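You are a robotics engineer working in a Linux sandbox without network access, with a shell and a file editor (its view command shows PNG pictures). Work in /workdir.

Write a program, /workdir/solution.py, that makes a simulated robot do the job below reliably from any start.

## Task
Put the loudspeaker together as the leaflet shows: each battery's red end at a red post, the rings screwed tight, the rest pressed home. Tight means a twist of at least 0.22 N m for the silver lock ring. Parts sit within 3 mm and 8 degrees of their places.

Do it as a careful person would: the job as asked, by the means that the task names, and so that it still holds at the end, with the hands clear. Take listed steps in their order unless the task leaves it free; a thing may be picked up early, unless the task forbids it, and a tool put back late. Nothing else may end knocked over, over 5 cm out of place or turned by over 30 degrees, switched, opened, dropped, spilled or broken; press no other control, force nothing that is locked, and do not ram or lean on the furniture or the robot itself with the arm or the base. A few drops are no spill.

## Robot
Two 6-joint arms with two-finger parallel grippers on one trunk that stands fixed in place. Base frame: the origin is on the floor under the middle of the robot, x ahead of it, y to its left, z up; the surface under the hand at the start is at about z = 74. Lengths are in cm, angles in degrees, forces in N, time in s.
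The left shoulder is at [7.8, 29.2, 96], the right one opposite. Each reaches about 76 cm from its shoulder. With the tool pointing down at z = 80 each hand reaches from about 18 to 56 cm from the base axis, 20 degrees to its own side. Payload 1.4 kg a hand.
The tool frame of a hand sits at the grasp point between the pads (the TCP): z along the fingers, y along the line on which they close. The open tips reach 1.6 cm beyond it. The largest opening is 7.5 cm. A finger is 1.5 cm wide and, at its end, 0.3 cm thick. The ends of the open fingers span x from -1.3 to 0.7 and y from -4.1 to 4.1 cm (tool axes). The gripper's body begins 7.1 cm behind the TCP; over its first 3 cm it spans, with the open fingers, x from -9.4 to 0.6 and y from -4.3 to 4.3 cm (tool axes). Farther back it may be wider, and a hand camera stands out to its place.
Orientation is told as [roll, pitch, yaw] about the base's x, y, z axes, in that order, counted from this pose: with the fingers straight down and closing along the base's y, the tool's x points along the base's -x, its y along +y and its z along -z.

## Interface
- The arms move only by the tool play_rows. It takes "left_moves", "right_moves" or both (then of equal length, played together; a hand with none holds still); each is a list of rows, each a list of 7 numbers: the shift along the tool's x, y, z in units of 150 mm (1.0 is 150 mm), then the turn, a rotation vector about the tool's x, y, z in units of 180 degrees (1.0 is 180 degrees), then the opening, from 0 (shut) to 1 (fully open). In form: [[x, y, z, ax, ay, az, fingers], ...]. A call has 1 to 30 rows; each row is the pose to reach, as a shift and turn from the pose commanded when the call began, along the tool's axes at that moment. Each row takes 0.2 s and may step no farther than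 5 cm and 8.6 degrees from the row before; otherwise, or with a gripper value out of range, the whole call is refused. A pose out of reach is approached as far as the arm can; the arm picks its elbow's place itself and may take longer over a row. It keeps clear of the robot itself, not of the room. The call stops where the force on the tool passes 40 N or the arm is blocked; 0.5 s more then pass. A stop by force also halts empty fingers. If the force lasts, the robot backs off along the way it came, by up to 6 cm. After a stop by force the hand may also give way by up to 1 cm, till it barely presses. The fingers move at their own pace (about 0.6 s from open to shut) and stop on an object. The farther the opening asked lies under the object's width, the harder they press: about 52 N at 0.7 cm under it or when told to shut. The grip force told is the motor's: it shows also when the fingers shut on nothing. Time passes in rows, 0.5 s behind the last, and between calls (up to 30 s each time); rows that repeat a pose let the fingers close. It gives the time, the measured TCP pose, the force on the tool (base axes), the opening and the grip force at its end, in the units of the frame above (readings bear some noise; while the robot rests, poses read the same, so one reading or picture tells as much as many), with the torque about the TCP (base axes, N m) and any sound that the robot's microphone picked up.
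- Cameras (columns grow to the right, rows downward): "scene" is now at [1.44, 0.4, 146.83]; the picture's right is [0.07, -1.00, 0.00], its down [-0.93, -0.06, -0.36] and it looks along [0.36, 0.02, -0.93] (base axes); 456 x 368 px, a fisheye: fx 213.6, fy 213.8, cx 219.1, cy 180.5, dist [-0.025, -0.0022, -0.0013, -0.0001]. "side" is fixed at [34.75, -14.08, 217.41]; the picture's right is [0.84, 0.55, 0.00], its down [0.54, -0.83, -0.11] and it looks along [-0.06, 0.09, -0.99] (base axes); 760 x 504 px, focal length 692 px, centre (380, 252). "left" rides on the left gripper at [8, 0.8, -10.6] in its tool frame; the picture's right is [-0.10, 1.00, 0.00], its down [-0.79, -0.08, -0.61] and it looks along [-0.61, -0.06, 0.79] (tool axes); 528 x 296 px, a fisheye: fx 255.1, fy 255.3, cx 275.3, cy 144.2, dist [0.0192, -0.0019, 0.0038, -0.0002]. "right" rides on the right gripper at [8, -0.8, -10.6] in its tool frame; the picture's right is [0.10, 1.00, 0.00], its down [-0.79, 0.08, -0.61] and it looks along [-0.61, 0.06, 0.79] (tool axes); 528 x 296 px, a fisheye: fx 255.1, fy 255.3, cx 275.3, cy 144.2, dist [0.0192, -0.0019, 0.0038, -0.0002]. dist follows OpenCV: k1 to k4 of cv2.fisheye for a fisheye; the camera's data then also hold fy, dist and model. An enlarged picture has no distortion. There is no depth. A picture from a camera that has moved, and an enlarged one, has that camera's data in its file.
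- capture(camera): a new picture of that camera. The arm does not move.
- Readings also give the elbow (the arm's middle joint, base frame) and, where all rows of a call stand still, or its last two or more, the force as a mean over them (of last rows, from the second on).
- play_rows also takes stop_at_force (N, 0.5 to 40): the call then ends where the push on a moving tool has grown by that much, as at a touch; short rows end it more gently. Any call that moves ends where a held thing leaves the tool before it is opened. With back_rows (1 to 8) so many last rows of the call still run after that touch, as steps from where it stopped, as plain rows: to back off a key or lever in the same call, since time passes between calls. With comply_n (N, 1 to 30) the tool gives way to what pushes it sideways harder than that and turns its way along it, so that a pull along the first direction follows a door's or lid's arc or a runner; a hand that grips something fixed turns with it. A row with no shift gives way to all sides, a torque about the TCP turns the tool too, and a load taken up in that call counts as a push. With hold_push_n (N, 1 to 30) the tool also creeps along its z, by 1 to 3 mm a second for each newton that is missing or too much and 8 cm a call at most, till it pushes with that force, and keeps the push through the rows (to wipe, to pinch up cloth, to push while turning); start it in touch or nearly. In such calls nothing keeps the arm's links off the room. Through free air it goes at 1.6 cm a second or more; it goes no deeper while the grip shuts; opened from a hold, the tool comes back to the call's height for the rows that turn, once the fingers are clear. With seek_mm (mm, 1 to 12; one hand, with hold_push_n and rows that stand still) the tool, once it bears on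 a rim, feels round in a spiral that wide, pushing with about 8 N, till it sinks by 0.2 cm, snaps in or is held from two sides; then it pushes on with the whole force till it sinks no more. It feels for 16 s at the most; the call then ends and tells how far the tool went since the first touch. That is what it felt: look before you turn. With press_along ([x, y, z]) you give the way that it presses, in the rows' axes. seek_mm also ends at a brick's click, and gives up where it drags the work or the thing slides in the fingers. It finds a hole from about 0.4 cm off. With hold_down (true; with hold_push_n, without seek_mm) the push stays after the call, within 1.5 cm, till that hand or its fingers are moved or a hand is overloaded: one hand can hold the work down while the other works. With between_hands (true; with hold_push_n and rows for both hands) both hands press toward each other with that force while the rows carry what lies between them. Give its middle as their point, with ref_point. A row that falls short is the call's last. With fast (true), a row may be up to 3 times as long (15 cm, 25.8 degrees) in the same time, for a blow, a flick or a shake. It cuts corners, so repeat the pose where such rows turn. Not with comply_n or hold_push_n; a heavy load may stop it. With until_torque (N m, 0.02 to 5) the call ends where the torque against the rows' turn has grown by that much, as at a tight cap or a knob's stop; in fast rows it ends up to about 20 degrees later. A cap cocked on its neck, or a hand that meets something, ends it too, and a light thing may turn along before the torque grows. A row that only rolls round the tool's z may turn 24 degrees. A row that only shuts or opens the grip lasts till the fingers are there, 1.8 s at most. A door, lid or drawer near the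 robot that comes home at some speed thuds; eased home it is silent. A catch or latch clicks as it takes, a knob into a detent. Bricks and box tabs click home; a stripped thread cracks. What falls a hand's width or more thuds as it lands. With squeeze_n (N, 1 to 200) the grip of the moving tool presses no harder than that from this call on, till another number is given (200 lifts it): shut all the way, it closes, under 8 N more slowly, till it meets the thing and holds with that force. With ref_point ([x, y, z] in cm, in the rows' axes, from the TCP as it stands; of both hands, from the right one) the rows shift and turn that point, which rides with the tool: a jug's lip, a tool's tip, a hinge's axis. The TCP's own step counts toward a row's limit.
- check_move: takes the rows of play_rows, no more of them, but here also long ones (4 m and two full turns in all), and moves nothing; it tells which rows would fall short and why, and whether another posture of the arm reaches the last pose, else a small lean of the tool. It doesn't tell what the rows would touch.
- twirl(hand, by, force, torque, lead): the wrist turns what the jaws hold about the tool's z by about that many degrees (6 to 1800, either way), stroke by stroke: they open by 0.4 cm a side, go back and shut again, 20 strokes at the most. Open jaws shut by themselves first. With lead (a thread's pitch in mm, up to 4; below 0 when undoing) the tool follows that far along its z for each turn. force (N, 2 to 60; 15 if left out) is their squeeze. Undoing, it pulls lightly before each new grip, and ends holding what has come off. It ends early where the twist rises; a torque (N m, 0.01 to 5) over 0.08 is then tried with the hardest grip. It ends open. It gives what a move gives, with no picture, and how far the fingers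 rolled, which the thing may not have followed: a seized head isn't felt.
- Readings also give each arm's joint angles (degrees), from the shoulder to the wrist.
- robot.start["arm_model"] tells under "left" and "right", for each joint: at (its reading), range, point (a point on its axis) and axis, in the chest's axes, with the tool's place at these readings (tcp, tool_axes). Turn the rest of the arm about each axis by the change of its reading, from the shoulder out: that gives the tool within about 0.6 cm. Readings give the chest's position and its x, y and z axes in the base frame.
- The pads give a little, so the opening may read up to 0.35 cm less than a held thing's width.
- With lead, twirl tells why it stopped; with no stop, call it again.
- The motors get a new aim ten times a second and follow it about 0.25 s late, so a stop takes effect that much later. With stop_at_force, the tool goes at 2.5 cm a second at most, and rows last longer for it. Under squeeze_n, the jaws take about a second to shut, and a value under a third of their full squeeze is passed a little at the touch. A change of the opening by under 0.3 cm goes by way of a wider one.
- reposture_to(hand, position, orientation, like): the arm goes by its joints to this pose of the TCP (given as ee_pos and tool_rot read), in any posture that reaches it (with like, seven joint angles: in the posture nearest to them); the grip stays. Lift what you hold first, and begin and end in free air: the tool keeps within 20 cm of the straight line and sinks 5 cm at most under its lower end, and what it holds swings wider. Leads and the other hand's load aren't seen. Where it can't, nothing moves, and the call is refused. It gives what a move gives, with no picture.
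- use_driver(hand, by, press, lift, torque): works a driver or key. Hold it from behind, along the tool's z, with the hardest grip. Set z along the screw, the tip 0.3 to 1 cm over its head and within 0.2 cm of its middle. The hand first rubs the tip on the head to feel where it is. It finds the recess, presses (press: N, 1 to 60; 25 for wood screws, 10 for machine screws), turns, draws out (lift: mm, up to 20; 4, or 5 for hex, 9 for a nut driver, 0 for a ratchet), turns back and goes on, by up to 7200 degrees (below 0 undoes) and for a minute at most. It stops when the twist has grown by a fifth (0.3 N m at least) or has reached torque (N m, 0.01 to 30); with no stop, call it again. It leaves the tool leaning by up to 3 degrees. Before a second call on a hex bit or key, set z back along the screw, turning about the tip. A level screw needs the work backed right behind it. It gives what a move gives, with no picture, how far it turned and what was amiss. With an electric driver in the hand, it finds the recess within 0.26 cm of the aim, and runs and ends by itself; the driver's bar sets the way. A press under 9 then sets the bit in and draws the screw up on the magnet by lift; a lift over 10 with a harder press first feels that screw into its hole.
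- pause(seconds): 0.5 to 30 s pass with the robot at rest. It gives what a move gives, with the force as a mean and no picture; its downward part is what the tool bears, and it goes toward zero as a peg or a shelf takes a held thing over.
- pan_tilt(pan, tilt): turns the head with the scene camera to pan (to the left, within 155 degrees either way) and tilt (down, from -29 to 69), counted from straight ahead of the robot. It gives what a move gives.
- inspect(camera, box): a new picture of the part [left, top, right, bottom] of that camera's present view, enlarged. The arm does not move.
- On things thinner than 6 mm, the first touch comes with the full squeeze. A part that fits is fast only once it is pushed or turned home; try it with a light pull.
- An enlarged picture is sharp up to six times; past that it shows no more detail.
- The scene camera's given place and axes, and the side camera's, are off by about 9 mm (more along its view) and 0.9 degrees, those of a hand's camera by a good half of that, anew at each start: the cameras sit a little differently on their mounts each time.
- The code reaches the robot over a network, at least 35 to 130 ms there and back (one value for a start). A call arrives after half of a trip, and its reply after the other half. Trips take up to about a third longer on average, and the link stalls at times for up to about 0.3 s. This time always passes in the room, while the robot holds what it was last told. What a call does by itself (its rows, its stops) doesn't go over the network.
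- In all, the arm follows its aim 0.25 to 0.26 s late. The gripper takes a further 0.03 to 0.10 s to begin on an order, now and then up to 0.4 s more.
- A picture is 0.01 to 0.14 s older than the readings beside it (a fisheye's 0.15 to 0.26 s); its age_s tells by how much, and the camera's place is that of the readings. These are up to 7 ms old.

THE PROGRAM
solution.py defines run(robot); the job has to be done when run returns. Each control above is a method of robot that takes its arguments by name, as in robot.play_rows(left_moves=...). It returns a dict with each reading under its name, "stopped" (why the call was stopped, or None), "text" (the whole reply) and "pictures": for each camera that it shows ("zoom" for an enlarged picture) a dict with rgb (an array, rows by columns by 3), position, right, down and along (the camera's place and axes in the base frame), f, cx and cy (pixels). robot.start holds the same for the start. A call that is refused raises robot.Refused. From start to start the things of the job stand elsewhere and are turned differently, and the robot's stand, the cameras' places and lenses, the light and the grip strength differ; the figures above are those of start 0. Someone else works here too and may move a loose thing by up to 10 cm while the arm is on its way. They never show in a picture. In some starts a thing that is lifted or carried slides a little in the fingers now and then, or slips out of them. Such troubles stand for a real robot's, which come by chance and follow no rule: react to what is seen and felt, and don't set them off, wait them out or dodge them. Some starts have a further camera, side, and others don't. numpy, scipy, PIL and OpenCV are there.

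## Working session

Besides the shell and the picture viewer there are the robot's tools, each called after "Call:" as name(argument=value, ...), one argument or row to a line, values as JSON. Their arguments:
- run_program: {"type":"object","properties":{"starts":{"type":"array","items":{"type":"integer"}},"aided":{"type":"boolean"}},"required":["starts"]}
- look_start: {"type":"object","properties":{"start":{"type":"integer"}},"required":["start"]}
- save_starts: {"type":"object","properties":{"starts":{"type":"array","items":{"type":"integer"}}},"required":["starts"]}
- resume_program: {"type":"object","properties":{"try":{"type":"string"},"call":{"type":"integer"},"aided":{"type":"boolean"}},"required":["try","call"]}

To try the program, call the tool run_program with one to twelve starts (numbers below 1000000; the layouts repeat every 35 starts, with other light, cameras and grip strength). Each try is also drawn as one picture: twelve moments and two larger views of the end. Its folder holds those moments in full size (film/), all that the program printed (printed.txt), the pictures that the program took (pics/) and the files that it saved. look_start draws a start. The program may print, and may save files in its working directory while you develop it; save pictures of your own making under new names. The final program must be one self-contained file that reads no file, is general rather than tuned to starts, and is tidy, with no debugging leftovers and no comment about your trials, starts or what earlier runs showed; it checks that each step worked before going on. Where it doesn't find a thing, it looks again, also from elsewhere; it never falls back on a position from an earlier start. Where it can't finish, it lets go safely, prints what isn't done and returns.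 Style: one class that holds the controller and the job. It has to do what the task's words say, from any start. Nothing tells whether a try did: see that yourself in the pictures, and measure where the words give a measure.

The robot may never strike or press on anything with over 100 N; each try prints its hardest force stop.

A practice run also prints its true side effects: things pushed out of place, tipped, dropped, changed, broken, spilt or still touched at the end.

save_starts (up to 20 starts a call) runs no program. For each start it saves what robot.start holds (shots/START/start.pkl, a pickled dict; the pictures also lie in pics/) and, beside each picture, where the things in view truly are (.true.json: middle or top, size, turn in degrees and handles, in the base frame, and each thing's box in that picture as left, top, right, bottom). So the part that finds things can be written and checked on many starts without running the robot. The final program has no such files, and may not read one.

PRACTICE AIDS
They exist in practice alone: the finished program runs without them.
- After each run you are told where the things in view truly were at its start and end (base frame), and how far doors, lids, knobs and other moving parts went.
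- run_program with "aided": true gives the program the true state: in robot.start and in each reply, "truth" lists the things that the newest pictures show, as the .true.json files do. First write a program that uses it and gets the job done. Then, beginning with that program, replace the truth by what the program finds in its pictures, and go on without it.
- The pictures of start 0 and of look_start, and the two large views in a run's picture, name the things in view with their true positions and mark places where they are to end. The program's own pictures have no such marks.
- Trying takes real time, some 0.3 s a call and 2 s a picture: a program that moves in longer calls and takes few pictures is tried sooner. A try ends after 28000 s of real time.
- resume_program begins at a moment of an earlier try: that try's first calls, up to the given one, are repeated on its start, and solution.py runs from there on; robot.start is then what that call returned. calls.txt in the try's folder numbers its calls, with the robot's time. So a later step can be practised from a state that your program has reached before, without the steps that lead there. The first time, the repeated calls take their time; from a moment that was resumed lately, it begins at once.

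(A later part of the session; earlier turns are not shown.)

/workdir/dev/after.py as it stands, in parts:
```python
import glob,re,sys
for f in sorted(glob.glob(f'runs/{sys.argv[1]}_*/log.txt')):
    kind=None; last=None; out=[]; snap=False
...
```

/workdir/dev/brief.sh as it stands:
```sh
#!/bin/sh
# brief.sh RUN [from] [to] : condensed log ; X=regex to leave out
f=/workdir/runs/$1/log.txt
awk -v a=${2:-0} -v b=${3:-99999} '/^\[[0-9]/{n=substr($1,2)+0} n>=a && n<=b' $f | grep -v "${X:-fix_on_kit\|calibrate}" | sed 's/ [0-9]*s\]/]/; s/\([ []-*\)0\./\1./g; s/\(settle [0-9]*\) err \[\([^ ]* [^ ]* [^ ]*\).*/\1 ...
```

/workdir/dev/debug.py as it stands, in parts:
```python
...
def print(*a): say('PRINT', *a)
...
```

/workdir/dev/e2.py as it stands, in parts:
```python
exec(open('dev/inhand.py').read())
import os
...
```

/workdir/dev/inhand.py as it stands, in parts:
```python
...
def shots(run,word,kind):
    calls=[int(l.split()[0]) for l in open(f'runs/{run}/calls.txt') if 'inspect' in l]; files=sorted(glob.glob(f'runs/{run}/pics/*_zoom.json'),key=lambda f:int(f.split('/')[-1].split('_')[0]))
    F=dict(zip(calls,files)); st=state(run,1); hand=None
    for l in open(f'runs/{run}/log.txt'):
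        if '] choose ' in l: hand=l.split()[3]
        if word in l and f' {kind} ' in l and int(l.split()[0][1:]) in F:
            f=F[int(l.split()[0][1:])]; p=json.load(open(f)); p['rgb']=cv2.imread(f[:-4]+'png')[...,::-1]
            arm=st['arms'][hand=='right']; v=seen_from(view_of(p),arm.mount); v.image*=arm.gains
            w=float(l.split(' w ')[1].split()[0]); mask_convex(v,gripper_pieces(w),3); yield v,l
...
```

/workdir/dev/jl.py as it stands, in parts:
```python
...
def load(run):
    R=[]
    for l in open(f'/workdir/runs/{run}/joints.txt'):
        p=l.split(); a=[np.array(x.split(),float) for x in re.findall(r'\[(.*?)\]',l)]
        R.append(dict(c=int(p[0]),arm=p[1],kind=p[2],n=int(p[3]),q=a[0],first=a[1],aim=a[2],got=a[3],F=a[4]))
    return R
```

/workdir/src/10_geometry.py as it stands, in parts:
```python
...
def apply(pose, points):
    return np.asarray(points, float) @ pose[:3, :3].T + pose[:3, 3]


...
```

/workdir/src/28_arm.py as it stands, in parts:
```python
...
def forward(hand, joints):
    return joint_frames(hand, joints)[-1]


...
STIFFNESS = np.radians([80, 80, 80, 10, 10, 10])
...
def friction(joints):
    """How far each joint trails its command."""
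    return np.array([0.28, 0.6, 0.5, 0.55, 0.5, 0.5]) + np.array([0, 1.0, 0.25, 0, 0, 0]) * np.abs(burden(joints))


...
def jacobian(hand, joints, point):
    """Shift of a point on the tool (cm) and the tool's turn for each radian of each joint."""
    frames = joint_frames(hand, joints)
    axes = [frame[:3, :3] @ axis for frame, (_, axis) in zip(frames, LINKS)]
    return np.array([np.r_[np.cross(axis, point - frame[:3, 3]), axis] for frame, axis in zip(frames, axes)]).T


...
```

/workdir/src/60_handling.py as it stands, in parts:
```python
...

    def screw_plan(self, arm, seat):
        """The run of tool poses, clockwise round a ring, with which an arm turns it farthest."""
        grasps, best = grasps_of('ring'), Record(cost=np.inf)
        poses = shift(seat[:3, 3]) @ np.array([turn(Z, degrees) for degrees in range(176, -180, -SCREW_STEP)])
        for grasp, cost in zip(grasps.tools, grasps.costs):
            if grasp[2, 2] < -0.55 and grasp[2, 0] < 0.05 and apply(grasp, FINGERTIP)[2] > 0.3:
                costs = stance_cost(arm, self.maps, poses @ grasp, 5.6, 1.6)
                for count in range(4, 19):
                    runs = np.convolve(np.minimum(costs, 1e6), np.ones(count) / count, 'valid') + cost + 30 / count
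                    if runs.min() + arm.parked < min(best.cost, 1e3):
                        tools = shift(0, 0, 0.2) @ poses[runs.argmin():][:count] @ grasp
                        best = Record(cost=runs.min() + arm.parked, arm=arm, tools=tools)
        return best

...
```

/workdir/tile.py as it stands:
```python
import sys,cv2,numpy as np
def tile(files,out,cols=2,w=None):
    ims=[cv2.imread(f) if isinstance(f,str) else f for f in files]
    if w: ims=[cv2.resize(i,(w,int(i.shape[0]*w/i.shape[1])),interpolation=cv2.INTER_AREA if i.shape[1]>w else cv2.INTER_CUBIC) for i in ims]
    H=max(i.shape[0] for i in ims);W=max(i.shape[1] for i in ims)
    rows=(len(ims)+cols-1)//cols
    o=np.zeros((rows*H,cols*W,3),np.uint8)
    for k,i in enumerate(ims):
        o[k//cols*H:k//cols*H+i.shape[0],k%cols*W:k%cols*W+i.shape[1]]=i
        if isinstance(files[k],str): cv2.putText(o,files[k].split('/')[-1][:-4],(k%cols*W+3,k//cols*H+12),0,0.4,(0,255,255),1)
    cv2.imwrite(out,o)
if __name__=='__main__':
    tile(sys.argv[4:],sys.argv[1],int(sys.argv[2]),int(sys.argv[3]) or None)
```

```bash
cd /workdir; export OMP_NUM_THREADS=1 OPENBLAS_NUM_THREADS=1; cat > dev/ringw.py <<'E'
exec(open('dev/inhand.py').read())
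import re
for d in sorted(glob.glob(f'runs/{sys.argv[1]}_*')):
    J={}
    for l in open(d+'/joints.txt'):
        w=l.split()
        if w[2]=='drive': J[int(w[0])]=(w[1],[np.array(x.split(),float) for x in re.findall(r'\[([^\]]*)\]',l)])
    out=[];last=None
    for l in open(d+'/log.txt'):
        if 'screw_plan' in l: 
            if out: print(d[9:],' '.join(out)); out=[]
        if 'turn_ring sq' in l and 'yaw' in l:
            c=int(l.split()[0][1:]); k=max(k for k in J if k<=c-2); h,(fr,first,aim,got,F)=J[k]; hand={'l':'left','r':'right'}[h]
            q=fr+got; way=np.sign(got); lag=aim-got-way*friction(q)
            T=forward(hand,q); jac=np.radians(jacobian(hand,q,apply(T,[.1,0,1.3]))); jac[:3]/=100; jac=np.degrees(jac)
            tau=STIFFNESS*lag; sig=np.array([.3,.8,.7,.06,.06,.04]); P=np.diag([4,4,6,.3,.3,1.])**2
            w=P@jac@np.linalg.solve(jac.T@P@jac+np.diag(sig**2),tau)
            yaw=float(l.split()[-1]); mv='' if last is None else f'{(last-yaw)%360:.0f}'; last=yaw
            out.append(f"{l.split()[6][1:]}/{-w[5]:.2f}({mv})".replace('/0.','/.'))
    if out: print(d[9:],' '.join(out[:14]))
E
python3 dev/ringw.py 017 | cut -c1-215
```

```text
start0 .07/.11() .11/.12(135) .07/.08(136) .09/.12(136) .11/.14(136) .30/.34(55) .24/.25(0) .27/.28(0) .29/.30(0) .40/.42(2) .33/.34(0) .47/.49(0) .44/.45(0)
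start0 .13/.22(293) .04/.12(137) .04/.14(136) .08/.15(137) .04/.13(137) .19/.29(51) .21/.22(0) .23/.26(0) .30/.33(1) .38/.39(1) .42/.43(0)
start0 .40/.50(0) .40/.47(0) .50/.55(3) .63/.69(4)
start1 0.00/.11() .15/.24(127) .11/.22(127) .13/.27(128) .13/.36(128) .21/.28(94) .31/.50(3) .32/.32(1) .26/.27(0) .40/.43(0) .32/.30(0) .50/.50(1) .14/.12(0)
start1 .23/.36(1) .22/.37(1) .21/.32(0) .18/.28(0) .18/.29(0) .20/.34(1) .20/.31(0) .26/.49(0) .36/.38(0) .35/.35(0) .49/.48(0) .41/.44(0)
start1 .15/.30(247) .12/.23(111) .15/.29(112) .15/.30(112) .11/.25(113) .19/.36(111) .23/.43(63) .32/.52(2) .36/.40(0) .32/.33(0) .43/.50(0) .47/.52(1)
start11 .13/.23() .07/.10(111) .11/.13(112) .07/.07(112) .16/.31(112) .11/.14(112) .40/.42(64) .35/.38(1) .37/.38(0) .35/.34(0) .45/.41(0) .45/.45(0)
start11 0.02/.11(261) .15/.22(120) .09/.29(119) .07/.19(120) .09/.20(119) .09/.24(120) .35/.39(20) .23/.26(0) .23/.25(0) .13/.19(0)
start11 .38/.53(2) .37/.41(0)
start12 .08/.11() .07/.09(136) .04/.06(136) .07/.10(136) .07/.10(136) .27/.30(53) .15/.18(0) .20/.22(1) .21/.25(0) .18/.20(1) .16/.20(0) .21/.24(0) .25/.29(0) .45/.49(0) .36/.40(1)
start12 .04/.07(323) .10/.13(135) .08/.09(135) .08/.10(136) .08/.11(135) .24/.25(54) .20/.21(0) .30/.30(0) .22/.22(1) .20/.22(0) .24/.24(0) .27/.30(0) .29/.31(1) .29/.32(0) .31/.32(1) .27/.28(0)
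start12 .15/.16(0) .14/.16(0) .18/.20(0)
start12 .18/.21(1) .20/.24(0) .17/.20(1)
start12 .18/.18(0) .22/.22(0) .31/.33(0) .31/.33(0) .33/.34(0) .38/.40(1) .40/.40(0)
start13 .11/.26() .09/.28(103) .19/.28(103) .07/.23(104) .15/.27(104) .05/.22(104) .23/.35(103) .23/.38(8) .25/.39(1) .28/.28(0) .28/.28(0) .53/.54(1) .40/.41(0)
start13 .21/.39(242) .14/.34(79) .14/.33(79) .16/.32(80) .07/.27(79) .16/.35(80) .19/.32(79) .21/.39(79) .14/.27(80) .30/.55(18) .34/.35(1) .24/.24(0) .42/.67(4) .36/.36(0)
start14 .09/.17() .06/.07(111) .11/.15(113) .15/.20(112) .15/.20(112) .11/.13(112) .17/.21(63) .22/.27(0) .34/.35(0) .42/.40(0) .38/.42(0)
start14 .04/.14(230) .16/.23(135) .14/.23(136) .12/.23(135) .10/.19(136) .29/.38(56) .37/.38(0) .33/.37(1) .44/.50(0) .43/.45(0)
start16 .07/.08() .06/.08(136) .06/.09(136) .10/.15(135) .06/.07(136) .26/.33(55) .33/.33(0) .46/.46(0) .51/.51(1)
start16 .14/.14(185) .05/.06(136) .07/.08(135) .09/.10(136) .09/.10(135) .37/.39(56) .26/.27(0) .24/.23(0) .34/.35(1) .33/.32(0) .33/.33(0) .45/.47(1) .38/.37(0)
start3 .11/.16() .11/.11(79) .10/-0.03(81) .13/.13(80) .13/.16(80) .14/.14(80) .08/.03(79) .03/.01(80) .11/.00(80) .40/.35(15) .34/.37(2) .34/.33(0) .47/.45(0) .45/.48(0)
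start3 .15/.34(179) .22/.40(79) .13/.29(78) .24/.44(79) .20/.37(79) .20/.29(79) .29/.45(78) .17/.18(31) .22/.37(79) .31/.56(73) .35/.39(1) .40/.41(0) .56/.56(1) .56/.60(0)
start5 .10/.13() .11/.11(135) .10/.09(136) .08/.07(136) .15/.14(136) .28/.29(54) .23/.23(0) .25/.26(0) .29/.29(0) .27/.28(0) .29/.30(1) .27/.29(0) .27/.27(0) .27/.26(0) .27/.26(0) .27/.26(0)
start5 .20/.19(0) .22/.23(1) .19/.21(0) .21/.22(1) .16/.17(0) .19/.21(0) .25/.26(0) .28/.28(0) .21/.21(0) .32/.34(0) .41/.42(1) .39/.39(0)
start5 .11/.15(292) .07/.11(136) .09/.12(135) .05/.09(136) .07/.11(135) .21/.24(56) .28/.32(0) .35/.37(0) .39/.40(1) .42/.43(0)
start7 .10/.11() .08/.11(135) .07/.07(136) .10/.11(135) .08/.10(136) .39/.38(55) .25/.26(0) .28/.31(0) .30/.33(1) .28/.30(0) .34/.35(0) .35/.39(1) .28/.30(0) .26/.29(0) .32/.33(0) .30/.32(0)
start7 .20/.21(1) .25/.28(0) .19/.23(0) .26/.29(0) .26/.31(0) .21/.25(0) .29/.34(1) .26/.31(0) .33/.39(0) .31/.38(0) .26/.31(0) .35/.41(0) .33/.38(0) .38/.44(0) .42/.48(1)
start7 .08/.10(170) .10/.13(135) .07/.10(136) .09/.10(135) .07/.08(136) .28/.30(55) .26/.26(1) .28/.28(0) .45/.46(1) .45/.46(0)
start8 .12/.21() .09/.23(120) .11/.12(120) .11/.11(120) .15/.29(121) .19/.21(120) .36/.42(14) .35/.34(0) .44/.46(0) .50/.51(0)
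start8 .12/.15(256) .09/.08(88) .11/.18(87) .22/.41(88) .09/.12(87) .17/.32(88) .17/.31(88) .22/.37(88) .50/.55(33) .42/.43(1)
start9 .09/.12() .09/.11(135) .10/.13(135) .10/.13(136) .07/.08(135) .18/.21(56) .21/.26(1) .28/.31(1) .32/.31(0) .28/.28(0) .42/.41(0) .42/.42(0)
start9 .10/.20(198) .09/.15(127) .11/.17(128) .09/.18(128) .11/.23(127) .30/.42(93) .22/.24(1) .38/.50(2) .25/.29(0) .31/.35(0) .35/.37(0) .35/.40(0) .33/.35(0) .35/.40(0) .37/.38(1) .46/.50(0)
start9 .35/.34(0) .33/.38(0) .47/.50(0) .45/.47(1)
```

```bash
cd /workdir; X="fix_on_kit\|calibrate\|settle\|bear\|renew" W=190 dev/brief.sh 017_start16 1130 1330 | head -50
```

```text
[1134] fix_in_hand #290 sup .95 m .95/1 knob w 1.67 change [-.03 .02 -.03 -.14 .44 .04]
[1134] pick right cost 15.2 w 1.76 final from [-20.6 -32.4 -.2] tilt 89 pick lean -35 roll -0 yaw -87 place lean 54 roll 0 yaw -0
[1137] observe #292 sup .80 m .80/1 OFF [-.27 .03 2.09 -.41 1.48 .92] T [-.3 .1 2.13] tilt 1 yaw -33.0
[1142] observe #294 sup .87 m .87/1 OFF [.23 .1 1.86 .75 -.07 -.65] T [.2 .1 1.83] tilt 1 yaw -34.0
[1145] observe #296 sup .87 m .87/1 OFF [.2 .14 1.84 .83 .01 -.52] T [.2 .2 1.83] tilt 1 yaw -34.0
[1150]  !! heard: snap
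[1155] measure_seated #298 sup .84 m .84/4 knob [.02 -.05 .14] snapped True T [-. . -.07] tilt 0 yaw -33.0
[1155] ===== STEP 14 bumper real 4609 cpu 626
[1155] choose right cost 30.9 w 5.8 STOPOVER from [-14.9 -32.7 -.2] tilt 91 pick lean 43 roll -1 yaw -91 place lean -35 roll 0 yaw -90 cpu 46
[1158] fix_on_thing #299 sup .89 m .88/24 bumper change [-.05 -.06 .23 -2.12 -179.61 .24] tilt 89 T [.14 .17 .01] tilt 90 yaw -90.0
[1160] fix_on_thing #300 sup .82 m .81/2 bumper change [.06 -.15 .1 .33 .01 -.18] tilt 89 T [.15 .16 .02] tilt 90 yaw -90.0
[1166] fix_in_hand #301 sup .98 m .97/1 bumper w 5.72 change [-.06 .02 -.15 -.28 -.52 .45]
[1166] pick right cost 30.2 w 5.8 STOPOVER from [-14.9 -32.8 -.3] tilt 89 pick lean -29 roll -0 yaw -90 place lean 47 roll -0 yaw 90
[1180] fix_on_thing #302 sup .98 m .97/3 bumper change [.18 -.05 -.34 -.25 -.24 -.21] tilt 0 T [.02 -.21 -.03] tilt 0 yaw -90.0
[1180] put_down done at [-11. 4.2 .] tilt 13 lean 47 roll -0 yaw 90
[1180] choose left cost 6.7 w 5.8 final from [-10.8 4.4 1.6] tilt 0 pick lean 30 roll -0 yaw -90 place lean 30 roll 0 yaw -90 cpu 1
[1184] fix_on_thing #303 sup .90 m .88/9 bumper change [-.17 .05 .19 .12 -.75 -.09] tilt 0 T [.01 -.19 -.01] tilt 0 yaw -90.0
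[1186] fix_on_thing #304 sup .91 m .91/1 bumper change [.01 .03 -. -.02 .09 -.04] tilt 0 T [. -.19 -.01] tilt 0 yaw -90.0
[1193] fix_in_hand #305 sup .98 m .98/1 bumper w 5.68 change [-.06 .01 -.02 .2 .18 .21]
[1193] pick left cost 6.7 w 5.8 final from [-10.8 4.4 1.6] tilt 0 pick lean 30 roll -0 yaw -90 place lean 30 roll 0 yaw -90
[1195] observe #307 sup .96 m .96/1 OFF [.13 .18 4.52 .29 .05 .6] T [.2 .28 4.5] tilt 0 yaw -89.0
[1202] observe #309 sup .96 m .96/1 OFF [.16 -.12 4.1 -.57 -.23 -.16] T [.2 -.02 4.1] tilt 1 yaw -90.0
[1208] observe #311 sup .95 m .94/1 OFF [-.15 .01 2.49 -.2 .34 -.02] T [-.1 .08 2.5] tilt 0 yaw -90.0
[1215] observe #313 sup .96 m .96/1 OFF [.28 -.11 4.13 -.25 -.05 .34] T [.3 -.02 4.1] tilt 0 yaw -89.0
[1217] observe #315 sup .96 m .96/1 OFF [.32 -.1 4.13 -.27 -.25 -.02] T [.4 -.02 4.2] tilt 0 yaw -90.0
[1224]  !! heard: snap
[1229] measure_seated #317 sup .93 m .93/4 bumper [.04 .01 .5] snapped True T [.1 .08 .] tilt 0 yaw -90.0
[1229] ===== STEP 15 bumper real 4973 cpu 684
[1229] choose right cost 18.0 w 5.8 final from [-2.7 -18.4 .9] tilt 91 pick lean -37 roll -0 yaw -121 place lean 54 roll 0 yaw 90 cpu 0
[1235] fix_on_thing #318 sup .97 m .96/3 bumper change [.05 -.03 .03 1.42 178.05 1.13] tilt 90 T [-. -.01 -.06] tilt 90 yaw 54.0
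[1235] pick None
[1235] choose right cost 32.6 w 5.8 STOPOVER from [-2.7 -18.4 .9] tilt 90 pick lean 12 roll 0 yaw 60 place lean 12 roll 0 yaw -60 cpu 57
[1238] fix_on_thing #319 sup .96 m .91/17 bumper change [.01 -.08 .13 .26 -.42 .21] tilt 90 T [-.07 .01 .06] tilt 90 yaw 54.0
[1240] fix_on_thing #320 sup .89 m .83/1 bumper change [.14 .01 .08 -.07 .24 .27] tilt 90 T [-.07 .02 .08] tilt 90 yaw 54.0
[1245] fix_in_hand #321 sup .88 m .88/1 bumper w 5.7 change [-.06 -.01 -.03 -.2 -.51 -.16]
[1245] pick right cost 33.0 w 5.8 STOPOVER from [-2.6 -18.4 .7] tilt 90 pick lean 12 roll -0 yaw 59 place lean 12 roll 0 yaw -60
[1258] fix_on_thing #322 sup .96 m .91/3 bumper change [-.12 -.03 .08 .17 -.18 .14] tilt 90 T [.03 .01 .01] tilt 90 yaw -55.0
[1258] put_down done at [-15.7 -15. .8] tilt 90 lean 11 roll -1 yaw -60
[1258] choose right cost 15.5 w 5.8 final from [-14.8 -16.5 .8] tilt 90 pick lean -36 roll -0 yaw -60 place lean 54 roll 0 yaw 90 cpu 1
[1261] fix_on_thing #323 sup .97 m .96/3 bumper change [.08 -.1 .01 .6 178.61 -.38] tilt 91 T [.04 .01 .01] tilt 90 yaw -55.0
[1264] fix_on_thing #324 sup .98 m .97/2 bumper change [-.07 -.01 -.04 -.04 -.21 -.] tilt 91 T [.05 . .01] tilt 90 yaw -55.0
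[1270] fix_in_hand #325 sup .99 m .99/1 bumper w 5.71 change [-.02 -.01 -.07 .05 -.45 -.23]
[1270] pick right cost 19.4 w 5.8 final from [-14.8 -16.5 .8] tilt 91 pick lean -37 roll 0 yaw 120 place lean 54 roll 0 yaw 90
[1272] observe #327 sup .99 m .99/1 OFF [-.05 -.18 4.36 -.84 .38 -.32] T [-.1 -.18 4.4] tilt 180 yaw -90.0
[1278] observe #329 sup .98 m .98/1 OFF [.33 .02 3.92 -.35 -.79 .2] T [.3 .02 3.9] tilt 179 yaw -90.0
[1284] observe #331 sup .97 m .97/1 OFF [. .05 2.48 .79 -.07 -.21] T [. .02 2.5] tilt 178 yaw -90.0
[1289] observe #333 sup .97 m .97/1 OFF [.34 -.05 4.07 .02 -1.24 .28] T [.3 -.08 4.1] tilt 178 yaw -90.0
[1295] observe #335 sup .95 m .95/1 OFF [-.1 -.04 2.48 .06 -.02 -.09] T [-.1 .02 2.5] tilt 179 yaw -90.0
[1300] observe #337 sup .97 m .97/1 OFF [.47 -.02 4.08 .07 -1.26 .11] T [.5 .02 4.1] tilt 178 yaw -90.0
[1306] observe #339 sup .95 m .95/1 OFF [.05 -.06 2.49 -.03 -.13 .05] T [.1 -.08 2.5] tilt 179 yaw -90.0
```

```bash
cd /workdir; d=runs/017_start16; python3 tile.py v.png 4 400 $d/f299.jpg $d/f318.jpg $d/f319.jpg $d/f320.jpg $d/f322.jpg $d/f323.jpg $d/f324.jpg $d/f327.jpg; X="fix_on_kit\|calibrate\|settle\|bear\|renew" W=150 dev/brief.sh 017_start5 | grep -n "bumper\|STEP 1[45]" | head -30
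```

```text
264:[936] ===== STEP 14 bumper real 3592 cpu 329
266:[941] fix_on_thing #238 sup .92 m .90/9 bumper change [.04 -.15 .27 .76 -.94 .16] tilt 0 T [.03 -.03 .12] tilt 0 yaw 90.0
267:[943] fix_on_thing #239 sup .89 m .88/1 bumper change [.19 .04 -.06 -.07 .14 -.28] tilt 0 T [.02 -.06 .12] tilt 0 yaw 90.0
268:[948] fix_in_hand #240 sup .97 m .97/1 bumper w 5.7 change [-.04 -. . .18 .19 .17]
271:[958] fix_in_hand #243 sup .98 m .96/1 bumper w 5.71 change [.13 -.01 .21 .23 1.1 -.13]
277:[992] measure_seated #253 sup .94 m .93/4 bumper [.09 -.01 .15] snapped True T [.1 -.02 .] tilt 0 yaw 90.0
278:[992] ===== STEP 15 bumper real 3727 cpu 337
280:[997] fix_on_thing #254 sup .91 m .90/3 bumper change [-.02 -.2 .32 1.84 -179.86 -1.21] tilt 90 T [-.03 .28 .27] tilt 90 yaw -166.0
281:[999] fix_on_thing #255 sup .83 m .83/2 bumper change [.04 -.05 .01 -.2 .51 -.16] tilt 91 T [-.02 .28 .27] tilt 90 yaw -166.0
282:[1003] fix_in_hand #256 sup .88 m .87/5 bumper w 5.72 change [-.18 .01 -.23 -.2 -.9 .05]
284:[1015] fix_on_thing #257 sup .96 m .91/3 bumper change [.04 -.07 .01 .18 -.09 -.34] tilt 90 T [.14 .04 .02] tilt 90 yaw 125.0
287:[1018] fix_on_thing #258 sup .93 m .90/3 bumper change [.03 -.33 .12 -.61 -179.3 -1.13] tilt 90 T [.16 .04 .04] tilt 90 yaw 125.0
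288:[1021] fix_on_thing #259 sup .97 m .95/2 bumper change [-.01 -.08 -.21 .32 -.25 .3] tilt 90 T [.16 .03 .02] tilt 90 yaw 125.0
289:[1028] fix_in_hand #260 sup .98 m .98/1 bumper w 5.71 change [-.12 -. -.03 .44 -1.5 .23]
291:[1031] fix_in_hand #261 sup .98 m .97/5 bumper w 5.69 change [-.02 .01 .32 -.07 -6.96 .02]
293:[1040] fix_in_hand #264 sup .98 m .98/1 bumper w 5.69 change [-. -. .01 -.1 .03 -.09]
297:[1063] fix_in_hand #271 sup .97 m .97/1 bumper w 5.69 change [. . . -.01 .01 .01]
300:[1073] fix_in_hand #276 sup .98 m .98/1 bumper w 5.69 change [. . -. .06 . .04]
303:[1084] fix_in_hand #281 sup .98 m .98/1 bumper w 5.69 change [-. . . -. -.04 .]
308:[1112] fix_in_hand #290 sup .97 m .97/1 bumper w 5.69 change [. -. -. . .06 .]
310:[1118] fix_in_hand #293 sup .98 m .98/1 bumper w 5.69 change [-. -. . -.09 -.03 -.06]
313:[1127] PRINT Setback: the bumper does not go in.
314:[1142] fix_on_thing #298 sup .98 m .98/3 bumper change [.09 .01 .09 -.14 .5 .14] tilt 0 T [.1 .03 .04] tilt 180 yaw 89.0
316:[1147] search_bench missing [] WRONG bumper [-12.5 -15. 1.6] d .0 tilt 1/180
317:[1147] survey bumper [array([-12.5, -15. , 1.6])] cpu 1
319:[1149] fix_on_thing #299 sup .97 m .97/3 bumper change [-.08 .03 .21 -.59 -.47 -.36] tilt 0 T [.01 -.04 .07] tilt 180 yaw 89.0
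320:[1151] fix_on_thing #300 sup .97 m .95/1 bumper change [.16 -.01 -.09 .08 .2 .25] tilt 0 T [.01 -. .06] tilt 180 yaw 89.0
321:[1159] fix_in_hand #301 sup .93 m .93/1 bumper w 5.7 change [-.09 . .03 -.16 .41 .06]
339:[1259] PRINT Setback: the bumper does not go in.
340:[1273] fix_on_thing #334 sup .98 m .97/3 bumper change [.07 .08 .08 -.19 .23 .01] tilt 0 T [.13 -.09 .03] tilt 180 yaw 89.0
```

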